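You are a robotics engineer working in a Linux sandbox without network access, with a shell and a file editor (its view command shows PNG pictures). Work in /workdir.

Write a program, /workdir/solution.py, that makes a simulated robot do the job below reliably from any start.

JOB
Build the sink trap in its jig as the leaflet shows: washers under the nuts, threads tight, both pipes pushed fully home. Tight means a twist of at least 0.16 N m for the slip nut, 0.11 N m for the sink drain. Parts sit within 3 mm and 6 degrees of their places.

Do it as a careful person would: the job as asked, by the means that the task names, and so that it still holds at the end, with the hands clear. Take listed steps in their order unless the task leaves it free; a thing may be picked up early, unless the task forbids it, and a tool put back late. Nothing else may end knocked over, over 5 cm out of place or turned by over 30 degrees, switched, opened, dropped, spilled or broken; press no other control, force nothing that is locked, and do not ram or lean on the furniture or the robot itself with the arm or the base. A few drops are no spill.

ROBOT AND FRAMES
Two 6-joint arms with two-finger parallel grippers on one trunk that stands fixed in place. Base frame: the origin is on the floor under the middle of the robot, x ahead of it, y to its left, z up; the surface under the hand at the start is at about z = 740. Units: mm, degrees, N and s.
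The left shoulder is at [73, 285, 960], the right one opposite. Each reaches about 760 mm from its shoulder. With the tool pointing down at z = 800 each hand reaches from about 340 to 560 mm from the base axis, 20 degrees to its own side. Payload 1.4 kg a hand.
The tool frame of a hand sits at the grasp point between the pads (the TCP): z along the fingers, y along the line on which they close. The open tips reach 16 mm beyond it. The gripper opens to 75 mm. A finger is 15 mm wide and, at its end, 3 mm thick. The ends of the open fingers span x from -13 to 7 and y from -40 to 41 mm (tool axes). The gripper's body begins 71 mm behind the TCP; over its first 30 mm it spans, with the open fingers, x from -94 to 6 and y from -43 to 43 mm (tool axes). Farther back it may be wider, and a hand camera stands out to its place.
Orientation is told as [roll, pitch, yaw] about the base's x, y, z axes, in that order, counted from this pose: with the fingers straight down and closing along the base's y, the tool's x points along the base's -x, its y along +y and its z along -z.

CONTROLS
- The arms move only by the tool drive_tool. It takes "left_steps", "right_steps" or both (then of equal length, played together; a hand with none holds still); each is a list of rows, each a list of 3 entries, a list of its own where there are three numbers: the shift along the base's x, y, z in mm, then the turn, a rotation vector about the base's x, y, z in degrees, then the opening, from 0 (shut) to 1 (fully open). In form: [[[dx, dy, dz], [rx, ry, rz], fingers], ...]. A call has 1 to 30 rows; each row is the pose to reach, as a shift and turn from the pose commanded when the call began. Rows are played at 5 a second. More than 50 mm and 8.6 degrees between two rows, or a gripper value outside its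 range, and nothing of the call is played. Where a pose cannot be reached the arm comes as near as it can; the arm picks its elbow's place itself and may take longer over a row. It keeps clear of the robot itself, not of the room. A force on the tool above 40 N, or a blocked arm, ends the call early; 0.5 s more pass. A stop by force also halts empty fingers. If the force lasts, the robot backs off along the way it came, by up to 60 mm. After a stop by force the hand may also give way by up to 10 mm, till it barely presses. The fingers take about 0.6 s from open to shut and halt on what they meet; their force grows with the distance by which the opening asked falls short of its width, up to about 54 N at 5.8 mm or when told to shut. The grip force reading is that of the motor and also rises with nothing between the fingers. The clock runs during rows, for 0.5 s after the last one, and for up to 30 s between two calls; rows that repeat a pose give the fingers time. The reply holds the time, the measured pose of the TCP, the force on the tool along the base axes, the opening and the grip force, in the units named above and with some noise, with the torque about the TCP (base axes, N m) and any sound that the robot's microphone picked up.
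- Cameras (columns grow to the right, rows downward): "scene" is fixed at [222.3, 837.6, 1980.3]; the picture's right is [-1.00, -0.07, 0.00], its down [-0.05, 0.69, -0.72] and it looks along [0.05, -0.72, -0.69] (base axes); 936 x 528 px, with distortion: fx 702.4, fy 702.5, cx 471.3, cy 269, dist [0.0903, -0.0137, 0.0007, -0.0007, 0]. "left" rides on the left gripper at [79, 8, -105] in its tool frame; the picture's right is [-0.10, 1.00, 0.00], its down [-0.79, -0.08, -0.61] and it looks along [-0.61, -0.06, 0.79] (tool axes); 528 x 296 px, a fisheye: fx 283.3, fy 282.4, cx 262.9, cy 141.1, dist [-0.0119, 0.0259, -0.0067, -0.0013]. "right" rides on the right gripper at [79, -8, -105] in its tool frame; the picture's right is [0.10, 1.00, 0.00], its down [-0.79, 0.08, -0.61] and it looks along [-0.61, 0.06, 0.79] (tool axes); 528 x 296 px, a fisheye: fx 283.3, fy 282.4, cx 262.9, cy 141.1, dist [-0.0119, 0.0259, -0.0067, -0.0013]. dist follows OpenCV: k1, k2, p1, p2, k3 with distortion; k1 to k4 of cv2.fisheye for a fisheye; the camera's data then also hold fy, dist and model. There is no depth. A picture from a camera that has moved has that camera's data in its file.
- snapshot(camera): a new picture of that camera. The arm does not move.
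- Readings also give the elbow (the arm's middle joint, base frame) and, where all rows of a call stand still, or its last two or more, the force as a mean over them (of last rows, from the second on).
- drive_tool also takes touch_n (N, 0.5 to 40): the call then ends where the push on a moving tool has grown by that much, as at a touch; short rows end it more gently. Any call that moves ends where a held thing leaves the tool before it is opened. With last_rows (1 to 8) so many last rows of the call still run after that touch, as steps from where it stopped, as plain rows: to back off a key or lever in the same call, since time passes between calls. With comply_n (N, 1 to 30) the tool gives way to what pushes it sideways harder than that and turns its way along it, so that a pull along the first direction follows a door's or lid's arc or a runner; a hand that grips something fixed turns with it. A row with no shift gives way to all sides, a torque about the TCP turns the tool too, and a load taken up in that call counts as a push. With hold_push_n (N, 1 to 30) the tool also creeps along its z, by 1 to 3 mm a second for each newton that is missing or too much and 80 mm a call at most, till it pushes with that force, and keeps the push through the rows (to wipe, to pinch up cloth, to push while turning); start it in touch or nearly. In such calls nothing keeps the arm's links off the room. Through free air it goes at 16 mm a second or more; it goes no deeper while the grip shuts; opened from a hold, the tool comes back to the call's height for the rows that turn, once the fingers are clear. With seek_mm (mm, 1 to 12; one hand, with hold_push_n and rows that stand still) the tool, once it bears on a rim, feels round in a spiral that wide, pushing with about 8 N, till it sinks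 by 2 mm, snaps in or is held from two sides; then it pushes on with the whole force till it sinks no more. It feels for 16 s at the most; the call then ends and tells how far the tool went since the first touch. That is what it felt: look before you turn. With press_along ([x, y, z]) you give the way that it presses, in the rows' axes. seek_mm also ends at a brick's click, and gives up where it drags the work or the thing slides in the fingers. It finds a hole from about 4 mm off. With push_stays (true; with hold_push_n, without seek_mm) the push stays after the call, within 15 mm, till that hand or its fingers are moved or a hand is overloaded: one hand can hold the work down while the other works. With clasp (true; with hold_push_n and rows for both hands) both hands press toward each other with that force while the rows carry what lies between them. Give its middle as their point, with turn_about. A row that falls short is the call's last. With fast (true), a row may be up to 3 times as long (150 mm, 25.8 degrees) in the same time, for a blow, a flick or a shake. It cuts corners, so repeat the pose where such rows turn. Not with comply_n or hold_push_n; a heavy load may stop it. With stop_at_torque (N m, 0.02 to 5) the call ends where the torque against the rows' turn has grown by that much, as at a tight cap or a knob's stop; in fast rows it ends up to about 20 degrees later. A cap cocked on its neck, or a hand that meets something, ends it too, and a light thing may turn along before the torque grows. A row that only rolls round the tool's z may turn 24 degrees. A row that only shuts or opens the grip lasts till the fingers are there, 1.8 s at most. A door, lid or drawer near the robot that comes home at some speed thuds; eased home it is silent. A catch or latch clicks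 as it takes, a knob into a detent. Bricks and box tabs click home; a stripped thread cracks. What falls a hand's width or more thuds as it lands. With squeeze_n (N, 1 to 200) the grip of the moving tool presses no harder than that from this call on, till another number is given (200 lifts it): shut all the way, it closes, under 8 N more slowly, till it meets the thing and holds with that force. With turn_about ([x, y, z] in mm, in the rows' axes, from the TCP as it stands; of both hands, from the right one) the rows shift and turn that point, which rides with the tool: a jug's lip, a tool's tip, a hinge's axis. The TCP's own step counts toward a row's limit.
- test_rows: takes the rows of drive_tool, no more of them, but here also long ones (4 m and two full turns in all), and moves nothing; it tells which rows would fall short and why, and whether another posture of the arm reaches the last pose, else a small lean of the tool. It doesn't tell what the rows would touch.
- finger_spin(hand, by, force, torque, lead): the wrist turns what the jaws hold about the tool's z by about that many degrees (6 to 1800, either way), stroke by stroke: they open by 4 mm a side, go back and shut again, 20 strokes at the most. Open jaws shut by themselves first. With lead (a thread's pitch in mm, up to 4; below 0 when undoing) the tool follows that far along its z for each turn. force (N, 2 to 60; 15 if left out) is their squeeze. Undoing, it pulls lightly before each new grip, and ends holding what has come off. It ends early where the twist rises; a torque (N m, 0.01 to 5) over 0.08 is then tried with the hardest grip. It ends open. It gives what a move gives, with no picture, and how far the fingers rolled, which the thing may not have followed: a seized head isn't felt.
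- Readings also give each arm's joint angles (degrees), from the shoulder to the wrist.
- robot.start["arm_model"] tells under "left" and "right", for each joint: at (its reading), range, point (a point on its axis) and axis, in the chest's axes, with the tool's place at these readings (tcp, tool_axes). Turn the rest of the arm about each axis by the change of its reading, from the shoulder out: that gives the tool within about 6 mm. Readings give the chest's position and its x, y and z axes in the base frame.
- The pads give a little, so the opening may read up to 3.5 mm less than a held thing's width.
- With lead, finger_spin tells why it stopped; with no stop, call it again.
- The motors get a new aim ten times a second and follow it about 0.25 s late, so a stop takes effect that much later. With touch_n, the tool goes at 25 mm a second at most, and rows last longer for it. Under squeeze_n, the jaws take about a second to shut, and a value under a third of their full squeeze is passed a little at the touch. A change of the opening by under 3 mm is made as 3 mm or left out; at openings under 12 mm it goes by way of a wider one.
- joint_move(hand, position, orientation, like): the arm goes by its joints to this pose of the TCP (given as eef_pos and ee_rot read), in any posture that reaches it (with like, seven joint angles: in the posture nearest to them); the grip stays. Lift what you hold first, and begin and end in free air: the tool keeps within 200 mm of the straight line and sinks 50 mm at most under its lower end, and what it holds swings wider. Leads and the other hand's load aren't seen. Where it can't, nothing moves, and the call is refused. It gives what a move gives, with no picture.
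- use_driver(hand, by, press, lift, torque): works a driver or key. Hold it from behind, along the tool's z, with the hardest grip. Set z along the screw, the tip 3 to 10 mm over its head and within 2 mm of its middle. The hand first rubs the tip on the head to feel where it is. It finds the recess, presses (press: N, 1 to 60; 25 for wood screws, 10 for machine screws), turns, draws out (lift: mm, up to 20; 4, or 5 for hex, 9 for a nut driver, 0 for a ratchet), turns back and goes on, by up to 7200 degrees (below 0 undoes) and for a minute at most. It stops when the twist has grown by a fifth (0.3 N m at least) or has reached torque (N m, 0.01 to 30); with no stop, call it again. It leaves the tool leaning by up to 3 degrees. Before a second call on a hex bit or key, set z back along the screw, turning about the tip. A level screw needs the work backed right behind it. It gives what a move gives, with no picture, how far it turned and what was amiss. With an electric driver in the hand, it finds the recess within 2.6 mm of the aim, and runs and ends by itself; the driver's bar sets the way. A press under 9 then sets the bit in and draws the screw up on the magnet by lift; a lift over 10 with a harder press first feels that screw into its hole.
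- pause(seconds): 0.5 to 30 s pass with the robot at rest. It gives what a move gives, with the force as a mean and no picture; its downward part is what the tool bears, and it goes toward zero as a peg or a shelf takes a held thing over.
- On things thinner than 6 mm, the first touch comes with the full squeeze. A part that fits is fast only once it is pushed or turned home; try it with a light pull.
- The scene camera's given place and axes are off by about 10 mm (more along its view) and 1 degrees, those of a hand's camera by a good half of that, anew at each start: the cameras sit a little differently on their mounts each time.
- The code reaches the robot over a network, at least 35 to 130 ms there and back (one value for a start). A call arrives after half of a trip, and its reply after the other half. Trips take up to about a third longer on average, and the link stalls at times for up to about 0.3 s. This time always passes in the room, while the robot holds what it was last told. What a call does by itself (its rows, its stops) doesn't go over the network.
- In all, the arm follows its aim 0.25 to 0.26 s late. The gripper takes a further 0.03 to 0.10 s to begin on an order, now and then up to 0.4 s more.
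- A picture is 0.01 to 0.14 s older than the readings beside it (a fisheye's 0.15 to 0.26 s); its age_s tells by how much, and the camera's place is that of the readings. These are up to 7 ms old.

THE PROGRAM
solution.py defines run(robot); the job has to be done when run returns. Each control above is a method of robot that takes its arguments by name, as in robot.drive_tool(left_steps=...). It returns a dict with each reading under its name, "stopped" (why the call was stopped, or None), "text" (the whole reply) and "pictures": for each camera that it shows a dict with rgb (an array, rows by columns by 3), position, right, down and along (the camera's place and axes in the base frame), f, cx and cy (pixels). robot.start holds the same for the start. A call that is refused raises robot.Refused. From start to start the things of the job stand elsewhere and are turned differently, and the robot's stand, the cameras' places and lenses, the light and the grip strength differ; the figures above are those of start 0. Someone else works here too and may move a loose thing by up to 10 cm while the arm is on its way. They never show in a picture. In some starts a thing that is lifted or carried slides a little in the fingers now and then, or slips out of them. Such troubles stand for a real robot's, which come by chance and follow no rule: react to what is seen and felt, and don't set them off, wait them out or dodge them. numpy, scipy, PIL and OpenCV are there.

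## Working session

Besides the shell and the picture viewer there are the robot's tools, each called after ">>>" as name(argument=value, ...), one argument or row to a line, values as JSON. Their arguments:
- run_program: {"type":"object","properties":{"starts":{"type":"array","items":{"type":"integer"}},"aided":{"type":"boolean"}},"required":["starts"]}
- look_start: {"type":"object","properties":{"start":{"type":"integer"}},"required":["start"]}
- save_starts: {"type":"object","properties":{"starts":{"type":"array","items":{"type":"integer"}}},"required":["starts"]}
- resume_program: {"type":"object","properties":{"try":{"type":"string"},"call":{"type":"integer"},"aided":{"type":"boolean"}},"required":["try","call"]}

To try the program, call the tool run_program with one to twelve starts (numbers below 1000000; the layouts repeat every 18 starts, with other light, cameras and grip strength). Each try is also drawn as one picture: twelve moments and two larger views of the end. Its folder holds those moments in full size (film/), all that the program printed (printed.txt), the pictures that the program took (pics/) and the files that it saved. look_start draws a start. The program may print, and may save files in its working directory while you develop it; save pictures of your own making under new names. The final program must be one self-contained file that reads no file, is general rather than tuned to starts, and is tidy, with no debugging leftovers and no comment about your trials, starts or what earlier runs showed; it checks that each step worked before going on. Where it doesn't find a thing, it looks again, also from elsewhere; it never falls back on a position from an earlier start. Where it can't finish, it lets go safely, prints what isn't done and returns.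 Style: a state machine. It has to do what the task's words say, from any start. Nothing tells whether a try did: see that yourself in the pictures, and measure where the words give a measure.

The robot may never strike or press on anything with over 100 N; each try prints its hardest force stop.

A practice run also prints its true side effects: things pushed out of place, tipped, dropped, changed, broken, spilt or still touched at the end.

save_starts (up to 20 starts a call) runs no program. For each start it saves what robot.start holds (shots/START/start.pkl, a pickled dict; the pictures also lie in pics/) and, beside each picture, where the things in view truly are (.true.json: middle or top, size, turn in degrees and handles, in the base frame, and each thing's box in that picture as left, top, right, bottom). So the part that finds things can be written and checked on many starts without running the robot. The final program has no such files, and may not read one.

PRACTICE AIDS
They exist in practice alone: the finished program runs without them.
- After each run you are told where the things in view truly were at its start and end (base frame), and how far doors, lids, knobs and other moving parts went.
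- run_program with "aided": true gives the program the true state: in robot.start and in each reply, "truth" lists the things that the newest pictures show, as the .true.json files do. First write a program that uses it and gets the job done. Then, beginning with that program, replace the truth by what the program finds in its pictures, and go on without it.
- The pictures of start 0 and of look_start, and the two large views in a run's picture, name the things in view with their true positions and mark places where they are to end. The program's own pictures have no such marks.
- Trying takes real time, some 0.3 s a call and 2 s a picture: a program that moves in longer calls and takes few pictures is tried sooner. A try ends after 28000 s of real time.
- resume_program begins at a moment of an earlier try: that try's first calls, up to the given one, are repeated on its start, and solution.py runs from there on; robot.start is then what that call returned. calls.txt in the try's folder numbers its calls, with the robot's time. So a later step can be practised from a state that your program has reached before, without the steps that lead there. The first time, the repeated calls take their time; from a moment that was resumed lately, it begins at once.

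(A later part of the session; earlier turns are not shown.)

```bash
cd /workdir; ls; wc -l src/*.py dev/*.py | tail -60; cat solution.py
```

```text
dev
pics
runs
shots
solution.py
src
start0
   147 src/a_geom.py
   188 src/b_shapes.py
   266 src/c_vision.py
    57 src/d_hand.py
    83 src/e_kin.py
   253 src/f_arm.py
    66 src/g_models.py
   108 src/h_calibrate.py
   227 src/i_find.py
   133 src/j_space.py
    84 src/k_parts.py
   299 src/m_bench.py
   171 src/n_route.py
    85 src/o_gauge.py
   132 src/p_handle.py
   242 src/q_mate.py
    53 src/r_job.py
    27 dev/arm1.py
     9 dev/arm2.py
    45 dev/cal7.py
    15 dev/cal8.py
    32 dev/cem0.py
     9 dev/cem1.py
   113 dev/ck.py
    13 dev/col0.py
    47 dev/core.py
    22 dev/find0.py
    17 dev/find1.py
     5 dev/fing0.py
    59 dev/fing1.py
     6 dev/g.py
    18 dev/jig0.py
    30 dev/jig1.py
     6 dev/jig2.py
    22 dev/leaf0.py
    67 dev/lib.py
     8 dev/mkb.py
    21 dev/ortho0.py
    14 dev/ov.py
    42 dev/parts1.py
    10 dev/plan0.py
    17 dev/rec.py
     5 dev/reg.py
    45 dev/rob.py
    13 dev/survey0.py
    12 dev/t1.py
    19 dev/t2.py
    11 dev/tap0.py
    20 dev/thr0.py
     7 dev/truth.py
     9 dev/v1.py
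  3409 total
import sys; sys.path.insert(0,'/workdir/dev')
from ck import *
def run(robot):
    job,state=begin(robot,('050_start3',855)); b=job.bench; part=job.part; m=job.m; a=m.arm; bend=b.parts[0]
    NOTES['tap']=lambda a,c,d:log('#tap',c.round(2),d.round(2))
    m.enter(.5,3.5); NOTES.pop('tap')
    m.advance(-20,0,patience=3); m.look(True);m.advance(-3,0,patience=3); m.look(True); m.advance(3,2); m.look(True); log(tru(part),tru(bend))
    if m.offset()[0]<-6: checkpoint(job,'place'); return
    g=m.keep_hold(); g=Grasp.best(b,part); g.come(); g.take_hold(200); log(tru(part),tru(bend),fit_state(bend),fit_state(part))
    ok=g.push(); log(ok,g.depth(),tru(part),tru(bend),fit_state(bend),fit_state(part))
    a=g.arm; pt=apply(part.pose,15*UP); base=a.pressing(pt,-18*UP); a.play([base],rest=2)
    for F in (28,32,36):
        c=a.pressing(pt,-F*UP); st=a.play([c,c,base],rest=0); log(F,st,a.force)
        if st: a.play([a.pressing(pt,-18*UP)],rest=2)
    a.relax(5); g.watch_roll()
    g.straighten(); log(g.depth(),tru(part),tru(bend),fit_state(bend)); g.let_go(); log(g.depth(),tru(part),tru(bend),fit_state(bend),fit_state(part))
    if not machine(job,job.choose,lambda j,st:st=='place'): return
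    part=job.part; m=job.m=Mating(b,part,job.move); m.bring(); a=m.arm
    m.line_up(.5); checkpoint(job,'place'); log('CK',tru(part))
```

```bash
cd /workdir; cat src/q_mate.py src/r_job.py
```

```text
# ---------------------------------------------------------------- fitting a part

def wrist_lever(arm, q):
    """How far, horizontally, the fingertips are from the wrist."""
    frames = arm.links.frames(q)
    return np.linalg.norm((frames[-1] - frames[3])[..., :2, 3], axis=-1)


class Mating:
    """A hand that brings the part in it to its place. Depths count along the way in, and are zero at home."""

    def __init__(self, bench, part, move):
        self.bench, self.part, self.move, self.arm = bench, part, move, move.arm
        self.like = move.tool @ inv(move.grip)
        self.gauge = Gauge(bench, self.arm, part.base)

    def home(self):
        return likeness(self.part, self.part.goal(), self.like)

    def way(self):
        return self.home()[:3, :3] @ self.part.way

    def pose(self):
        return self.arm.tool() @ self.arm.hold

    def mouth(self):
        return apply(self.pose(), self.part.mouth)

    def offset(self):
        """The part's depth, how far it is off to the side, and its tilt."""
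        off, way = self.mouth() - apply(self.home(), self.part.mouth), self.way()
        return off @ way, norm(np.cross(off, way)), angle_between(self.pose()[:3, :3] @ self.part.way, way)

    def tool_at(self, depth):
        return shift(depth * self.way()) @ self.home() @ inv(self.arm.hold)

    def aim(self, across, along):
        part = self.part
        return Aim(apply(self.arm.hold, part.mouth), self.way(), across, along, tilt=1.5, spin=8.0 if part.is_round else 1.5)

    def hover(self, depth, across, along):
        return self.arm.settle(self.tool_at(depth), self.aim(across, along))

    def advance(self, depth, force=0.0, step=2.5, across=0.5, along=0.7, patience=2):
        """Work the part in by taps till it is at a depth or goes no farther. Returns the depth reached."""
        arm, aim, idle = self.arm, self.aim(across, along), 0
        deepest = here = self.offset()[0]
        while here < depth - 0.5 and idle < patience:
            miss, point = aim.miss(arm.tool(), self.tool_at(min(depth + along, here + step)))
            stopped = arm.tap(arm.best_change(miss, point, aim.weights), arm.load_for(point, force * self.way()), free=False)
            checked(stopped, 'fitting the ' + self.part.name)
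            here = self.offset()[0]
            idle, deepest = 0 if here > deepest + 0.4 else idle + 1, max(deepest, here)
            note('mate', self, 'advance %.0f' % force)
        return here

    def look(self, touched=False):
        support = self.gauge.look(touched)
        note('mate', self, 'look')
        if support[self.part] < 0.3:
            raise Trouble('the %s has slipped' % self.part.name)

    def bring(self):
        bench, arm = self.bench, self.arm
        bench.park(arm.other)
        bench.go(arm, arm.links.joints(self.tool_at(-self.part.run)))
        self.look()

    def line_up(self, across):
        """Bring the part to just short of where it goes in."""
        if self.offset()[0] < -self.part.entry - 9:
            self.hover(-self.part.entry - 7, 1.2, 2.5)
            self.look()
        for _ in range(3):
            self.hover(-self.part.entry - 3, across, 1.8)
            self.look()
            if self.offset()[1] < 1.4 * across:
                break

    def enter(self, across, least):
        """Get the part `least` mm into its opening, lining it up afresh whenever it lands on the rim."""
        inside = least - self.part.entry
        for _ in range(12):
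            self.line_up(across)
            for along in (2.0, 1.0):
                self.advance(inside + 1.5, step=4.0, across=across, along=along)
                self.look(True)
                if self.offset()[0] > inside:
                    return
                if self.offset()[1] > 1.6 * across:
                    break
        raise Trouble('the %s does not go in' % self.part.name)

    def keep_hold(self):
        """Count the part as standing in the trap, with the hand still on it."""
        arm, part = self.arm, self.part
        arm.relax()
        part.mark(True, spun(shift(self.offset()[0] * self.way()) @ self.home(), self.pose()))
        arm.held = None
        return Grasp(self.bench, part, arm, inv(part.pose) @ arm.tool(), arm.width)

    def release(self):
        """Let go and see where the part has come to rest. Returns how far it is from its place."""
        arm, part = self.arm, self.part
        arm.relax()
        part.mark(True, self.pose())
        arm.grip(self.move.opening)
        arm.held = None
        gauge = Gauge(self.bench, arm, part, DROPPED)
        for distance in (15.0, BACK_OFF - 15.0):
            checked(arm.glide(drawn_back(arm.tool(), distance)), 'leaving the ' + part.name)
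            support = gauge.look()[part]
        note('released', self, support)


class Grasp:
    """A hand at a part that is already in the trap. Spins are degrees about the part's axis, counted from `grip`."""
    PLAY = 13.0

    def __init__(self, bench, part, arm, grip, width, stroke=0.0):
        self.bench, self.part, self.arm, self.grip, self.width, self.stroke = bench, part, arm, grip, width, stroke
        self.bend, self.gauge = bench.parts[0], Gauge(bench, arm, part)

    @classmethod
    def best(cls, bench, part, strokes=(0,)):
        """The grasp with which a hand can most easily bear down on the part, and turn it by one of the strokes."""
        options, pads = [], apply(part.grips, [PAD])[:, 0]
        for arm in bench.arms:
            obstacles = bench.obstacles(arm, part, as_parked=True)
            Q = arm.links.joints(part.pose @ part.spins @ part.grips[:, None])
            costs = posture_cost(Q, 8) + 0.02 * travel(arm.q, Q) + 0.15 * wrist_lever(arm, Q)
            costs += (part.grip_costs + 2 * np.hypot(pads[:, 0], pads[:, 1]))[:, None]
            for g in np.flatnonzero(np.isfinite(costs).any(1)):
                reached = np.isfinite(costs[g])
                room = gaps(arm_balls(arm, Q[g, reached], hand_balls(arm.side, part.widths[g] + cls.PLAY)), obstacles)
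                costs[g, reached] += np.where(room > 2.0, 4 * np.maximum(7 - room, 0), np.inf)
            for stroke in strokes:
                worst = np.max([np.roll(costs, k, 1) for k in range(stroke // 10 + 1)], 0) + 3000 / max(stroke, 10)
                g, s = np.unravel_index(np.argmin(worst), worst.shape)
                options.append((worst[g, s], arm, part.spins[s] @ part.grips[g], part.widths[g], stroke))
        cost, *grasp = min(options, key=lambda option: option[0])
        note('log', 'grasp', cost, grasp[0].name, angle_between((part.pose @ grasp[1])[:3, 2], -UP), *grasp[2:])
        if np.isinf(cost):
            raise Trouble('there is no room to take hold of the ' + part.name)
        return cls(bench, part, *grasp)

    def tool_at(self, spin=0.0):
        return self.part.pose @ rot_z(spin) @ self.grip

    def depth(self):
        return -(inv(self.part.place) @ self.part.local)[2, 3]

    def swing_to(self, spin, force=None, pace=11.0):
        checked(self.arm.glide(self.tool_at(spin), pace, inv(self.grip)[:3, 3], force), 'turning the ' + self.part.name)

    def come(self):
        """Bring the open hand round the part: straight, if it is close by and nothing is in the way."""
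        bench, arm = self.bench, self.arm
        for hand in bench.arms:
            if self.part.distance(apply(hand.tool(), [PAD]))[0] < 35:
                hand.grip(min(hand.opening + self.PLAY, FULL_OPENING))
                way = arm.links.joints(np.array([blend(hand.tool(), self.tool_at(), share) for share in np.linspace(0.2, 1, 8)]))
                balls = arm_balls(arm, way, hand_balls(arm.side, self.width + self.PLAY))
                if hand is arm and joint_margin(way).min() > 2 and gaps(balls, bench.obstacles(arm)).min() > 1.0:
                    return
                checked(hand.glide(drawn_back(hand.tool())), 'leaving the ' + self.part.name)
        bench.park(arm.other)
        stand_off(bench, Move('hold', arm, self.tool_at(), opening=self.width + self.PLAY))
        self.gauge.look(True)
        checked(arm.glide(drawn_back(self.tool_at(), 20)), 'reaching for the ' + self.part.name)
        arm.settle(drawn_back(self.tool_at(), 20), Aim(PAD, arm.tool()[:3, 2], across=2.5, along=4.0, tilt=3.0))
        self.gauge.look()

    def take_hold(self, squeeze):
        arm = self.arm
        arm.grip(self.width + self.PLAY)
        self.swing_to(0.0, pace=15.0)
        if self.gauge.look(True)[self.part] < 0.3:
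            raise Lost(self.part)
        arm.settle(self.tool_at(), Aim(PAD, across=2.5, along=2.0, tilt=3.0, spin=10.0 if self.part.is_round else 2.0), tries=5)
        arm.grip(0.0, squeeze)
        if not self.width - 7 < arm.opening < self.width + 4:
            raise Trouble('the fingers did not close on the ' + self.part.name)

    def turn(self, squeeze):
        """Make one stroke down the thread, which ends early if the part resists. Returns whether it did."""
        self.take_hold(squeeze)
        for spin in np.linspace(0, -self.stroke, int(self.stroke / 45) + 2)[1:]:
            self.swing_to(spin, -2.5 * UP)
            twist = self.arm.torque[2]
            note('log', 'stroke depth', self.depth(), 'twist', twist, self.arm.force.round(0), 'w', self.arm.opening)
            if twist > 0.3:
                break
        self.arm.relax()
        return twist > 0.3

    def watch_roll(self):
        """The bend rolls in the jig when the hand moves what is fixed to it; work out how far it has."""
        centre, axis = apply(self.bend.pose, self.bend.pivot), self.bench.jig.pose[:3, 1]
        was, now = (np.cross(apply(tool, PAD) - centre, axis) for tool in (self.tool_at(), self.arm.tool()))
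        self.bend.pose = about(centre, swing(was, now)) @ self.bend.pose
        self.gauge.look(True)

    def push(self):
        """Push the part down ever harder, the hardest pushes only briefly. Returns whether it has snapped home."""
        arm = self.arm
        arm.heard = ''
        for force in np.arange(4.0, 37.0, 4.0):
            snapped = 'snap' in arm.heard
            command = arm.pressing(apply(self.part.pose, 15 * UP), -force * self.part.pose[:3, 2])
            if arm.can_keep(command):
                arm.play(np.linspace(arm.command, command, 4)[1:])
            elif not snapped:
                arm.play([command, command, arm.command], rest=0)
            note('log', 'push', force, arm.can_keep(command), arm.force.round(0), arm.torque, self.depth(), difference(self.tool_at(), arm.tool()).round(1))
            if snapped:
                break
            if force in (8.0, 16.0):
                self.watch_roll()
        arm.relax(rows=5)
        self.watch_roll()
        return 'snap' in arm.heard

    def straighten(self):
        """Stand the trap upright in the jig. Returns by how much it still leans."""
        arm, bend = self.arm, self.bend
        for attempt in range(5):
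            lean = swing(bend.pose[:3, 2], bend.goal()[:3, 2])
            roll = turn_vector(lean) @ self.bench.jig.pose[:3, 1]
            note('log', 'roll', roll)
            if abs(roll) < 0.7 or attempt == 4:
                return abs(roll)
            goal = about(apply(bend.pose, bend.pivot), turn(roll * self.bench.jig.pose[:3, 1])) @ arm.tool()
            arm.settle(goal, Aim(PAD, across=1.0, along=1.0, tilt=2.0), tries=5)
            self.watch_roll()

    def let_go(self):
        self.arm.grip(self.width + self.PLAY)
        checked(self.arm.glide(drawn_back(self.arm.tool())), 'leaving the ' + self.part.name)
        self.gauge.look(True)


# ---------------------------------------------------------------- the job, as a state machine

class Job:
    """Each state is a method that returns the next state."""

    def __init__(self, robot):
        self.bench = Bench(robot)
        self.part, self.move = None, None

    def survey(self):
        bench = self.bench
        for arm in sorted(bench.arms, key=lambda arm: abs(arm.tool()[1, 3])):
            arm.jump(PARKED)
        bench.sweep(lambda arm: bench.pictures.append(arm.look()))
        bench.find_jig()
        for arm in bench.arms:
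            bench.study_jig(arm)
        bench.recalibrate()
        for picture in bench.pictures:
            bench.label(picture)
        return self.take_stock

    def take_stock(self):
        bench = self.bench
        pictures = bench.calibrated_pictures()
        bench.find_board(pictures)
        bench.identify([part for part in bench.parts if part.shape.radius > 60 or part.colour in (BLUE, RED)], pictures)
        pictures += bench.look_closer(pictures, 2)
        bench.identify([part for part in bench.parts if part.pose is None], pictures)
        bench.note_bare_table(pictures)
        bench.unseen.pose, bench.pictures = None, []
        return self.choose

    def choose(self):
        self.part = next((part for part in self.bench.parts if not part.fitted), None)
        return self.plan if self.part else None

    def plan(self):
        moves = Route(self.bench, self.part).plan()
        note('plan', self.part, moves)
        if not moves:
            raise Trouble('no way was found to handle the ' + self.part.name)
        self.move = moves[0]
        return self.place if self.move.kind == 'place' else self.handle

    def handle(self):
        {'pick': pick, 'pass': hand_over, 'put': put}[self.move.kind](self.bench, self.part, self.move)
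        return self.plan

    def place(self):
        return None
```

```bash
cd /workdir; cat src/a_geom.py src/f_arm.py src/g_models.py src/k_parts.py
```

```text
import collections
import copy
import functools
import heapq
import itertools

import cv2
import numpy as np
from scipy.optimize import least_squares
from scipy.spatial import ConvexHull
from scipy.spatial.distance import cdist
from scipy.spatial.transform import Rotation

cv2.setNumThreads(1)

# ---------------------------------------------------------------- geometry
# Lengths are mm, angles degrees, poses 4 x 4 matrices (or stacks of them).

TABLE_Z = 740.0
UP = np.array([0.0, 0.0, 1.0])
IDENTITY = np.eye(4)


def unit(v):
    v = np.asarray(v, float)
    return v / (np.linalg.norm(v, axis=-1, keepdims=True) + 1e-12)


def norm(v):
    return float(np.linalg.norm(v))


def wrap(angle):
    return (angle + 180.0) % 360.0 - 180.0


def heading(v):
    return float(np.degrees(np.arctan2(v[1], v[0])))


def angle_between(a, b):
    return float(np.degrees(np.arccos(np.clip(unit(a) @ unit(b), -1, 1))))


def identities(shape):
    T = np.empty(shape + (4, 4))
    T[...] = IDENTITY
    return T


def shift(x, y=None, z=None):
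    v = np.asarray(x if y is None else (x, y, z), float)
    T = identities(v.shape[:-1])
    T[..., :3, 3] = v
    return T


def axis_turn(i, j, angle):
    angle = np.radians(angle)
    T = identities(np.shape(angle))
    T[..., i, i] = T[..., j, j] = np.cos(angle)
    T[..., j, i] = np.sin(angle)
    T[..., i, j] = -T[..., j, i]
    return T


def rot_x(angle):
    return axis_turn(1, 2, angle)


def rot_y(angle):
    return axis_turn(2, 0, angle)


def rot_z(angle):
    return axis_turn(0, 1, angle)


def turn(vector):
    T = np.eye(4)
    T[:3, :3] = cv2.Rodrigues(np.radians(np.asarray(vector, float)))[0]
    return T


def turn_vector(T):
    return Rotation.from_matrix(T[:3, :3]).as_rotvec(degrees=True)


def nudge(v):
    """Pose from a shift (first three numbers) and a rotation vector (last three)."""
    T = turn(v[3:6])
    T[:3, 3] = v[:3]
    return T


def as_nudge(T):
    """Inverse of nudge, for turns well under 90 degrees."""
    v = (T[..., [2, 0, 1], [1, 2, 0]] - T[..., [1, 2, 0], [2, 0, 1]]) / 2
    sine = np.sqrt(np.sum(v * v, -1)) + 1e-12
    angle = np.degrees(np.arctan2(sine, (T[..., 0, 0] + T[..., 1, 1] + T[..., 2, 2] - 1) / 2))
    return np.concatenate([T[..., :3, 3], v * (angle / sine)[..., None]], -1)


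def inv(T):
    back = identities(T.shape[:-2])
    back[..., :3, :3] = T[..., :3, :3].swapaxes(-1, -2)
    back[..., :3, 3:] = -back[..., :3, :3] @ T[..., :3, 3:]
    return back


def apply(T, points):
    """Points moved by one pose, or a list of points moved by each pose of a stack."""
    return np.asarray(points, float) @ T[..., :3, :3].swapaxes(-1, -2) + (T[:3, 3] if T.ndim == 2 else T[..., None, :3, 3])


def about(point, T):
    """The turn T carried out about a point."""
    return shift(point) @ T @ shift(-np.asarray(point, float))


def swing(a, b):
    """The least turn that takes direction a to direction b."""
    axis = np.cross(unit(a), unit(b))
    if norm(axis) < 1e-9:
        axis = np.cross(a, [1.0, 0.1, 0.0])
    return turn(unit(axis) * angle_between(a, b))


def difference(A, B):
    """Shift and rotation vector, in base axes, that lead from pose A to pose B."""
    return np.concatenate([B[:3, 3] - A[:3, 3], turn_vector(B @ inv(A))])


def displaced(T, v):
    moved = turn(v[3:6]) @ T
    moved[:3, 3] = T[:3, 3] + v[:3]
    return moved


def blend(A, B, share):
    return displaced(A, difference(A, B) * share)


def spun(pose, like):
    """A pose turned about its own z till it is as much like another as it can be."""
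    M = inv(pose) @ like
    return pose @ rot_z(np.degrees(np.arctan2(M[1, 0] - M[0, 1], M[0, 0] + M[1, 1])))


# ---------------------------------------------------------------- moving an arm

HOME = np.array([0.0, -12.0, 97.0, 70.0, 90.0, 0.0])
JOINT_SETS = np.array([[(k >> j) & 1 for j in range(6)] for k in range(64)], float)


class Trouble(Exception):
    """A step did not work out; the message says how."""


class Arm:
    """One arm. Its joints stick within a dead band round their command, so it is commanded joint by joint."""
    JERK = np.array([0.12, 0.18, 0.28, 0.18, 0.1, 0.1])
    PULL = np.array([0.35, 0.4, 0.3, 0.3, 0.28, 0.32])

    def __init__(self, robot, name, arms):
        self.robot, self.name, self.arms = robot, name, arms
        self.side = 1 if name == 'right' else -1
        self.links = Kinematics(self.side)
        self.errors, self.drift = np.zeros(len(ARM_ERROR_SPREAD)), np.zeros(6)
        self.seat = nominal_seat(self.side)
        self.fingers, self.squeeze = 1.0, 200.0
        self.held, self.hold, self.width = None, IDENTITY, 0.0
        self.bias, self.more_band, self.more_tap = np.array([0, 0.07, -0.2, 0, 0, 0]), np.zeros(6), np.zeros((2, 6))
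        self.way, self.heard = np.zeros(6), ''
        self.read(robot.start)
        self.command, self.in_step = self.q, False

    @property
    def other(self):
        return next(arm for arm in self.arms if arm is not self)

    def read(self, reply):
        told = shift(reply[self.name + '_eef_pos'])
        told[:3, :3] = Rotation.from_euler('xyz', reply[self.name + '_ee_rot'], degrees=True).as_matrix()
        q, noise = np.delete(np.array(reply[self.name + '_joint angles'], float), 2), np.repeat([0.05, 0.03], 3)
        miss, J = difference(self.links.tool(q), told @ TOOL_DOWN) / noise, self.links.jacobian(q, told[:3, 3]) / noise[:, None]
        self.q = q + np.linalg.solve(J.T @ J + np.eye(6) / 0.03 ** 2, J.T @ miss)
        self.opening = float(reply[self.name + '_gripper_width'])
        self.force, self.torque = (np.array(reply[self.name + key], float) for key in ('_contact_force', '_torque'))

    def call(self, control, **arguments):
        reply = getattr(self.robot, control)(**arguments)
        for arm in self.arms:
            arm.read(reply)
        self.heard += str(reply.get('heard') or '')
        return reply

    # -- where the hand is

    def true_joints(self, q, lead=0.0):
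        return q + self.drift + arm_bends(self.errors, self.links.gravity(q), lead)

    def joints(self):
        """How the joints truly stand now."""
        return self.true_joints(self.q, self.command - self.q)

    def tool(self):
        return self.links.tool(self.joints())

    def readings_for(self, q):
        """The readings at which the joints truly stand at q."""
        return 2 * q - self.true_joints(q, self.balance(q))

    def look(self):
        picture = HandPicture(self.robot.snapshot(camera=self.name)['pictures'][self.name], self)
        picture.place()
        return picture

    # -- commands

    def band(self, q):
        """How far the command runs ahead of joints that move."""
        return np.array([0.18, 0.13 * max(self.links.gravity(q)[1], 4.0), 0.9, 0.72, 0.68, 0.55]) + self.more_band

    def balance(self, q):
        """The lead of the command that just bears the arm and what it holds."""
        if self.held is None:
            return self.bias
        return self.bias + self.load_for(apply(self.links.tool(q) @ self.hold, self.held.shape.middle), self.held.weight * UP, q=q)

    def load_for(self, point, force, torque=(0, 0, 0), q=None):
        """The further lead with which the tool exerts a force (N) at a point, and a torque (N m)."""
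        J = self.links.jacobian(self.q if q is None else q, point)
        return (np.degrees(np.asarray(force) @ J[:3]) / 1000 + np.asarray(torque) @ J[3:]) / STIFFNESS

    def learn_lag(self, slid):
        """Learn from joints that have just slid through free air."""
        surprise = slid * np.clip(self.command - self.q - self.balance(self.q) - self.way * self.band(self.q), -0.8, 0.8)
        note('lag', self, slid)
        self.bias = self.bias + 0.15 * surprise
        self.more_band = np.clip(self.more_band + 0.1 * self.way * surprise, -0.4, 0.8)

    def row_count(self, a, b):
        """How many rows it takes at least to go from one set of joint angles to another."""
        probe = self.links.tool(np.linspace(a, b, 9))
        steps = as_nudge(inv(probe[:-1]) @ probe[1:])
        return 8 * max(np.linalg.norm(steps[:, :3], axis=1).max() / 42, np.linalg.norm(steps[:, 3:], axis=1).max() / 7.8,
                       np.abs(b - a).max() / 80)

    def rows_to(self, commands):
        rows = [self.command]
        for command in np.clip(commands, JOINT_LOW, JOINT_HIGH):
            rows += list(np.linspace(rows[-1], command, int(self.row_count(rows[-1], command)) + 2)[1:])
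        return rows[1:]

    def eased(self, a, b):
        """The way from a to b, begun and ended gently, so that the arm does not swing."""
        count = self.row_count(a, b)
        speeds = np.sin(np.linspace(0, np.pi, int(1.15 * count + 2.2 * np.sqrt(count)) + 4)[1:-1]) ** 1.5
        speeds = np.minimum(speeds, 0.8 if count > 8 else 1.0)
        return list(a + np.outer(np.cumsum(speeds) / speeds.sum(), b - a))

    def play(self, commands, rest=1, **options):
        """Run through joint commands. Returns why the robot stopped early, or None."""
        rows = self.rows_to(list(commands) + [commands[-1]] * rest)
        while rows:
            batch, rows = rows[:30], rows[30:]
            origin = self.links.tool(self.command)
            steps = [difference(origin, T) for T in self.links.tool(np.array(batch))]
            steps = [[step[:3].tolist(), step[3:].tolist(), self.fingers] for step in steps]
            reply = self.call('drive_tool', squeeze_n=self.squeeze, **{self.name + '_steps': steps}, **options)
            self.command = batch[-1]
            stopped = reply['stopped'] or next((key for key in reply if 'out of reach' in key), None)
            if stopped:
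                self.command, self.in_step, self.way = self.q, False, np.zeros(6)
                return stopped
        return None

    def jump(self, q):
        """Go by the robot's own joint move, after which the command is known exactly."""
        T = self.links.tool(q)
        angles = Rotation.from_matrix((T @ TOOL_DOWN)[:3, :3]).as_euler('xyz', degrees=True)
        reply = self.call('joint_move', hand=self.name, position=T[:3, 3].tolist(), orientation=angles.tolist(),
                          like=np.insert(q, 2, 0.0).tolist())
        self.command, self.in_step = (self.q, False) if reply['stopped'] else (np.array(q, float), True)

    def follow(self, path, rest=1, load=None, **options):
        """Take the joints along a path, leading each one by its lag, and by load(q) if that is given."""
        commands, here, command, way = [], self.q, self.command, self.way
        for q in path:
            moving = np.abs(q - here) > 0.15
            way, here = np.where(moving, np.sign(q - here), way), np.where(moving, q, here)
            lead = self.balance(q) + way * self.band(q)
            command = np.where(moving, q + lead, command) if load is None else here + lead + load(q)
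            commands.append(command)
        self.way = way
        return self.play(commands, rest, **options)

    def glide(self, goal, pace=10.0, point=(0, 0, 0), force=None, **options):
        """Take a point of the tool in a straight line to where it is at the pose `goal`, by `pace` mm a row at most."""
        def load(q):
            return self.load_for(apply(self.links.tool(q), point), force, q=q)

        start, goal = self.tool() @ shift(point), goal @ shift(point)
        way = difference(start, goal)
        count = int(1.5 * max(norm(way[:3]), 2 * norm(way[3:])) / pace) + 2
        poses = np.array([displaced(start, way * share) for share in (1 - np.cos(np.linspace(0, np.pi, count + 1)[1:])) / 2])
        path = self.links.joints(poses @ inv(shift(point))) - self.joints() + self.readings_for(self.joints())
        if joint_margin(path).min() < -1.5:
            raise Trouble('the %s arm cannot reach that far' % self.name)
        return self.follow(path, load=None if force is None else load, **options)

    def tap(self, change, load=0.0, free=True):
        """Move joints a little by a short pull, after which none is left on the verge of slipping."""
        before, way, size = self.joints(), np.sign(change), np.abs(change)
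        side, level = (way > 0).astype(int), self.readings_for(before) + self.balance(self.q) + load
        pull = 1.4 * self.band(self.q) + self.PULL + self.more_tap[side, range(6)] + size + 0.4 * (1 - np.exp(-size / 0.7))
        stopped = self.play([level + way * pull, level + change], rest=0)
        moved = way * (self.joints() - before)
        lesson = np.where(moved < 0.06, 0.1 + 0.4 * np.minimum(size, 0.6), 0.35 * np.clip(size - moved, -0.8, 0.5))
        self.more_tap[side, range(6)] = np.clip(self.more_tap[side, range(6)] + free * np.abs(way) * lesson, -1.2, 1.5)
        self.way = np.zeros(6)
        note('tap', self, change, self.joints() - before)
        return stopped

    def best_change(self, miss, point, weights):
        """The joint changes expected to leave the least weighted miss, given that a joint that moves also jerks."""
        A, b = weights @ self.links.jacobian(self.joints(), point), weights @ miss
        B, noise = A * JOINT_SETS[:, None], np.sum(A * A, 0)
        changes = np.linalg.solve(B.swapaxes(1, 2) @ B + np.diag(0.02 + 0.02 * noise), (b @ B)[..., None])[..., 0] * JOINT_SETS
        left = np.sum((changes @ A.T - b) ** 2, 1) + (0.6 * self.JERK ** 2 * JOINT_SETS + 0.05 * changes ** 2) @ noise
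        return changes[np.argmin(left)]

    def settle(self, goal, aim, tries=8):
        """Bring the tool to a pose as closely as the aim asks. Returns the weighted miss that is left."""
        for attempt in range(tries + 1):
            miss, point = aim.miss(self.tool(), goal)
            left = norm(aim.weights @ miss)
            if left < 1.0 or attempt == tries:
                break
            change = self.best_change(miss, point, aim.weights)
            if not change.any():
                break
            far = attempt < 3 and left > 3 and np.abs(self.links.joints(goal) - self.joints()).max() > 4.5
            if self.glide(goal, pace=4, point=aim.point) if far else self.tap(change):
                raise Trouble('the %s hand ran into something' % self.name)
        return left

    def pressing(self, point, force):
        """The command with which the tool, where it stands, exerts a force at a point."""
        load = self.load_for(point, force)
        return self.q + self.balance(self.q) + load + 0.7 * np.clip(load / 0.5, -1, 1) * self.band(self.q)

    def can_keep(self, command):
        """Whether the robot lets the arm stay this far behind its command."""
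        lead = difference(self.links.tool(self.q), self.links.tool(command))
        return norm(lead[:3]) < 135 and norm(lead[3:]) < 27

    def relax(self, rows=2):
        """Stop pressing."""
        self.way = np.zeros(6)
        return self.play(np.linspace(self.command, self.readings_for(self.joints()) + self.balance(self.q), rows + 1)[1:], rest=0)

    def grip(self, opening=0.0, squeeze=200.0):
        self.fingers, self.squeeze = float(np.clip(opening / FULL_OPENING, 0, 1)), squeeze
        return self.play([self.command], rest=2)


class Aim:
    """How exactly a point of the tool is to be placed: across and along an axis, in tilt and in spin about the axis."""

    def __init__(self, point=(0, 0, 0), axis=UP, across=1.0, along=1.0, tilt=1.5, spin=3.0):
        self.point = np.array(point, float)
        on = np.outer(unit(axis), unit(axis))
        self.weights = np.zeros((6, 6))
        self.weights[:3, :3] = on / along + (np.eye(3) - on) / across
        self.weights[3:, 3:] = on / spin + (np.eye(3) - on) / tilt

    def miss(self, tool, goal):
        here = tool @ shift(self.point)
        return difference(here, goal @ shift(self.point)), here[:3, 3]


class HandPicture(Picture):
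    """A hand camera's picture, with the state of the arm that took it."""

    def __init__(self, data, arm):
        super().__init__(data)
        self.arm, self.q, self.lead, self.opening = arm, arm.q, arm.command - arm.q, arm.opening
        self.whole, self.hues, self.kind, self.other_q = self.free, None, None, arm.other.q

    def place(self):
        """Work out the camera's pose, and which pixels the gripper covers, from the present calibration."""
        self.tool = self.arm.links.tool(self.arm.true_joints(self.q, self.lead))
        self.pose = self.tool @ self.arm.seat
        covered = np.zeros(self.whole.shape, np.uint8)
        for block in hand_blocks(self.arm.side, self.opening):
            for corners in block[ConvexHull(block, qhull_options='QJ').simplices]:
                self.paint(covered, apply(inv(self.arm.seat), corners), 1)
        self.free = self.whole & (cv2.dilate(covered, np.ones((5, 5), np.uint8)) == 0)


# ---------------------------------------------------------------- the jig and the parts
# Each part's frame has z up as it is assembled, and its origin at its lowest point.

TABLE, NEUTRAL, WOOD, BROWN, BLUE, RED, UNKNOWN = range(7)
WHITE, CHROME = 7, 8  # two kinds of NEUTRAL


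def rectangle(x0, x1, y0, y1, z):
    return [(x0, y0, z), (x1, y0, z), (x1, y1, z), (x0, y1, z), (x0, y0, z)]


def jig_shape():
    """The jig, with x from SINK to WALL and its labels toward -y."""
    plate, wall, cheek = 10.1, 85.8, 76.5
    solids, lines = [Box((-110, -60, 0), (110, 60, plate))], [rectangle(-110, 110, -60, 60, z) for z in (0, plate)]
    for s in (-1, 1):
        solids += [Box((s * 58.1, -32, plate), (s * 78.2, 32, wall - 1.7)), Box((s * 61, -32, plate), (s * 78.2, 32, wall))]
        lines += [rectangle(s * 19.8, s * 60.6, -53, -38.1, plate), rectangle(s * 61, s * 78.2, -32, 32, wall),
                  [(s * 78.2, -32, plate), (s * 78.2, 32, plate)]]
        for u in (-1, 1):
            solids.append(Box((s * 31.15, u * 17.9, plate), (s * 78.2, u * 32, cheek - 1.7)))
            lines += [[(s * 78.2, u * 32, wall), (s * 78.2, u * 32, plate), (s * 31.15, u * 32, plate),
                       (s * 31.15, u * 32, cheek), (s * 58.1, u * 32, cheek)],
                      [(s * 31.15, u * 32, plate), (s * 31.15, u * 17.9, plate), (s * 31.15, u * 17.9, cheek - 2.9)],
                      [(s * 31.15, u * 32, cheek), (s * 31.15, u * 20.8, cheek)]]
    return Shape(solids + [Lines(*lines)], (0, 0, 30), 130, 1.5)


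def turned_shape(profile, rings, hue=None):
    profile = np.array(profile, float)
    (radius, top), bottom = profile.max(0), profile[:, 1].min()
    return Shape([Turned(profile, profile[rings])], (0, 0, (top + bottom) / 2), np.hypot(radius, (top - bottom) / 2) + 1, 0.6, hue)


def bend_leg(length):
    profile = [(14, 0), (17.5, 0), (17.5, length - 30), (21.5, length - 28), (21.5, length), (20, length),
               (20, length - 3), (16.2, length - 3.1), (16.2, length - 26), (14, length - 26)]
    return Turned(profile, profile[3:6])


def pipe(length):
    return Turned([(14, 0), (16, 0), (16, length), (14, length)], [(16, length), (14, length)])


JIG = jig_shape()
BEND = Shape([(Elbow(40, 17.5, 180), shift(0, 0, 57.5) @ rot_x(-90)), (bend_leg(72.5), shift(-40, 0, 57.5)),
              (bend_leg(52.5), shift(40, 0, 57.5))], (0, 0, 70), 90)
WALL_ARM = Shape([(pipe(45), shift(0, 0, 45) @ rot_x(180)), (Elbow(30, 16, 90), shift(30, 0, 45) @ rot_x(90) @ rot_z(90)),
                  (pipe(125), shift(30, 0, 75) @ rot_y(90))], (70, 0, 50), 105)
TAILPIECE = turned_shape([(14, 0), (16, 0), (16, 73.5), (16, 85), (14, 85)], [0, 1, 2, 3, 4])
NUT = turned_shape([(22, 0), (25.5, 0), (25.5, 18), (24.5, 20), (16.85, 20), (16.85, 16.6), (22, 16.6)], [0, 1, 3, 4, 5])
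DRAIN = turned_shape([(16.5, 0), (20, 0), (20, 37), (29, 37), (29, 39), (18, 39), (16.5, 36.5)], [0, 1, 3, 4, 5])
FLANGE = turned_shape([(16.8, 0), (29, 0), (29, 6.7), (25.2, 11.7), (21.5, 16), (16.8, 16)], [0, 1, 2, 5])
WASHER = turned_shape([(16.5, 0), (18.1, 0), (19, 9.8), (16.5, 9.8)], [0, 1, 2, 3], BLUE)
GASKET = turned_shape([(10.6, 0), (13, 0), (13, 7.3), (16, 7.3), (16, 9.8), (10.6, 9.8)], [0, 1, 3, 4, 5], RED)
STRAINER = turned_shape([(0, 0), (16.5, 0), (16.5, 12), (21, 12), (21, 13.5), (3, 13.5), (3, 21), (6.3, 21), (6.3, 31.5),
                         (4.3, 33.5), (0, 33.5)], [1, 4, 7, 9])
BOARD = Shape([Box((-110, -67.5, 0), (110, 67.5, 14)), Lines(*[rectangle(-110, 110, -67.5, 67.5, z) for z in (0, 14)])],
              (0, 0, 7), 130, 1.5)
PEGS = Shape([(Turned([(0, 14), (r, 14), (r, top), (0, top)], []), shift(x, y, 0))
              for x, y, r, top in ((-75, -35, 17, 22), (-5, -35, 17, 22), (65, -35, 14, 22), (-75, 30, 13, 34))], (0, 0, 20), 110)
LEAFLET = Shape([(Box((-225, 0, 0), (225, 150, 340)), rot_x(-30))], (0, 150, 110), 300, 3.0)
LEAFLET_FACE = apply(rot_x(-33), [(-222, 0, 0), (222, 0, 0), (222, 0, 340), (-222, 0, 340)])
JIG_LABELS = [np.array(rectangle(s * 17, s * 64, -56, -35, 10)[:4], float) for s in (-1, 1)]


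# ---------------------------------------------------------------- the parts, how they can be held and where they go

CORNER, TIP, PAD = (4.0, 0, 12.5), (1.5, 0, 10.5), (-1.0, 0, 6.0)  # points of the finger pads, in the tool's frame
SINK_MOUTH, WALL_MOUTH = np.array([-40.0, 0, 130.0]), np.array([40.0, 0, 110.0])  # in the bend's frame
SOCKET_DEPTH = 28.0


class Part(Thing):
    """A part of the trap. It is gripped across its round stretches: (frame with z along the axis, width, pad point, cost)."""

    def __init__(self, name, shape, colour, weight, tilts, stretches, is_round=True, squeeze=200.0, passable=True):
        self.weight, self.squeeze, self.passable, self.fitted = weight, squeeze, passable, False
        super().__init__(name, shape, colour, tilts, is_round)
        self.leeway = 1.6 if passable else 0.8
        self.spins = rot_z(np.arange(0.0, 360.0, 10.0 if is_round else 360.0))
        leans = np.arange(-180.0, 180.0, 7.5 if is_round else 15.0)
        turns = outward(*[a.ravel() for a in np.meshgrid([0.0] if is_round else np.arange(0.0, 360.0, 15.0), leans)])
        grips = np.vstack([frame @ turns @ shift(-np.array(pad)) for frame, width, pad, cost in stretches])
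        widths, costs = np.repeat([(width, cost) for frame, width, pad, cost in stretches], len(turns), 0).T
        free = np.zeros(len(grips), bool)
        for width, side in itertools.product(set(widths), (-1, 1)):
            balls = moved_balls(grips[widths == width], hand_balls(side, width + 4))
            free[widths == width] = ((shape.distance(balls[..., :3]) - balls[..., 3]).min(1) > 0.8) & (free[widths == width] | (side < 0))
        self.grips, self.widths, self.grip_costs = grips[free], widths[free], costs[free]

    def goes(self, base, place, way=(0, 0, -1), entry=10.0, mouth=(0, 0, 0), stroke=0.0, play=(0.2, 0.2, 0.8, 0.4, 0.4, 0.5), pivot=0.0):
        """It belongs at `place` in the frame of `base`, and goes in for `entry` mm along `way`, in its own frame.

        mouth is its point that has to be watched; a screw needs room for a stroke of so many degrees.
        Once fitted it may still shift, and turn about a pivot at this height, by about `play`.
        """
        self.base, self.place, self.way, self.entry, self.run = base, place, np.array(way, float), entry, entry + 14.0
        self.mouth, self.stroke, self.play, self.pivot = np.array(mouth, float), stroke, np.array(play), pivot * UP
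        return self

    @property
    def pose(self):
        """A fitted part goes along with its base."""
        return self.base.pose @ self.local if self.fitted else self.local

    @pose.setter
    def pose(self, T):
        self.local = inv(self.base.pose) @ T if self.fitted else T

    def mark(self, fitted, pose):
        self.fitted = fitted
        self.pose = pose

    def rides_on(self, thing):
        return self is thing or (self.fitted and self.base.rides_on(thing))

    def goal(self):
        """Its pose in the finished trap."""
        return (self.base.goal() if isinstance(self.base, Part) and not self.base.fitted else self.base.pose) @ self.place


def make_parts(jig):
    """The parts in the leaflet's order."""
    def at(z, x=0.0):
        return shift(x, 0, z)

    bend = Part('trap bend', BEND, WHITE, 0.8, (87, -87), is_round=False,
                stretches=[(at(117, -40), 43, PAD, 0), (at(97, 40), 43, PAD, 0), (at(80, -40), 35, PAD, 0), (at(66, 40), 35, PAD, 5)])
    bend.goes(jig, at(11.7), entry=60, mouth=(0, 0, 75), play=(0.5, 0.5, 0.3, 1.0, 1.8, 0.6), pivot=57.5)
    washers = [Part('slip washer', WASHER, BLUE, 0.0, (0,), [(at(7.5), 38, CORNER, 0)], squeeze=5.0, passable=False)
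               .goes(bend, shift(mouth - 3 * UP), entry=3) for mouth in (SINK_MOUTH, WALL_MOUTH)]
    nuts = [Part('slip nut', NUT, WHITE, 0.1, (0, 180, 90), [(at(11), 51, TIP, 0)])
            .goes(bend, shift(mouth - 11 * UP), entry=17, stroke=50) for mouth in (SINK_MOUTH, WALL_MOUTH)]
    tailpiece = Part('tailpiece', TAILPIECE, CHROME, 0.6, (90, 79, 0), [(at(z), 32, PAD, 0) for z in (12, 30, 55, 72)])
    tailpiece.goes(bend, shift(SINK_MOUTH - SOCKET_DEPTH * UP), entry=SOCKET_DEPTH + 9, play=(0.2, 0.2, 0.5, 0.7, 0.7, 0.5), pivot=20)
    arm = Part('wall arm', WALL_ARM, WHITE, 0.5, (-90, 90), is_round=False,
               stretches=[(at(47), 32, TIP, 0)] + [(at(75, x) @ rot_y(90), 32, PAD, 0.1 * x) for x in (45, 85, 125)])
    arm.goes(bend, shift(WALL_MOUTH - SOCKET_DEPTH * UP), entry=SOCKET_DEPTH + 9, play=(0.2, 0.2, 0.5, 0.7, 0.7, 1.5), pivot=20)
    flange = Part('wall flange', FLANGE, CHROME, 0.3, (0, 180), [(at(6.3), 58, CORNER, 10), (at(3.5), 58, PAD, 0)])
    flange.goes(arm, at(75, 130.5) @ rot_y(-90), way=(0, 0, 1), entry=40.5, mouth=(0, 0, 16))
    gasket = Part('gasket', GASKET, RED, 0.0, (0, 180), [(at(8.5), 32, CORNER, 0)], squeeze=5.0, passable=False)
    gasket.goes(tailpiece, at(85 - 7.3), entry=7.3)
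    drain = Part('sink drain', DRAIN, CHROME, 0.6, (0, 180, 76), [(at(38), 58, PAD, 0), (at(14), 40, PAD, 20)])
    drain.goes(tailpiece, at(85 - 3), entry=7, stroke=50)
    strainer = Part('strainer', STRAINER, CHROME, 0.2, (0, 35, 69), [(at(27), 12.6, TIP, 0)], passable=False)
    strainer.goes(drain, at(39 - 12), entry=12)
    return [bend, *washers, *nuts, tailpiece, arm, flange, gasket, drain, strainer]
```

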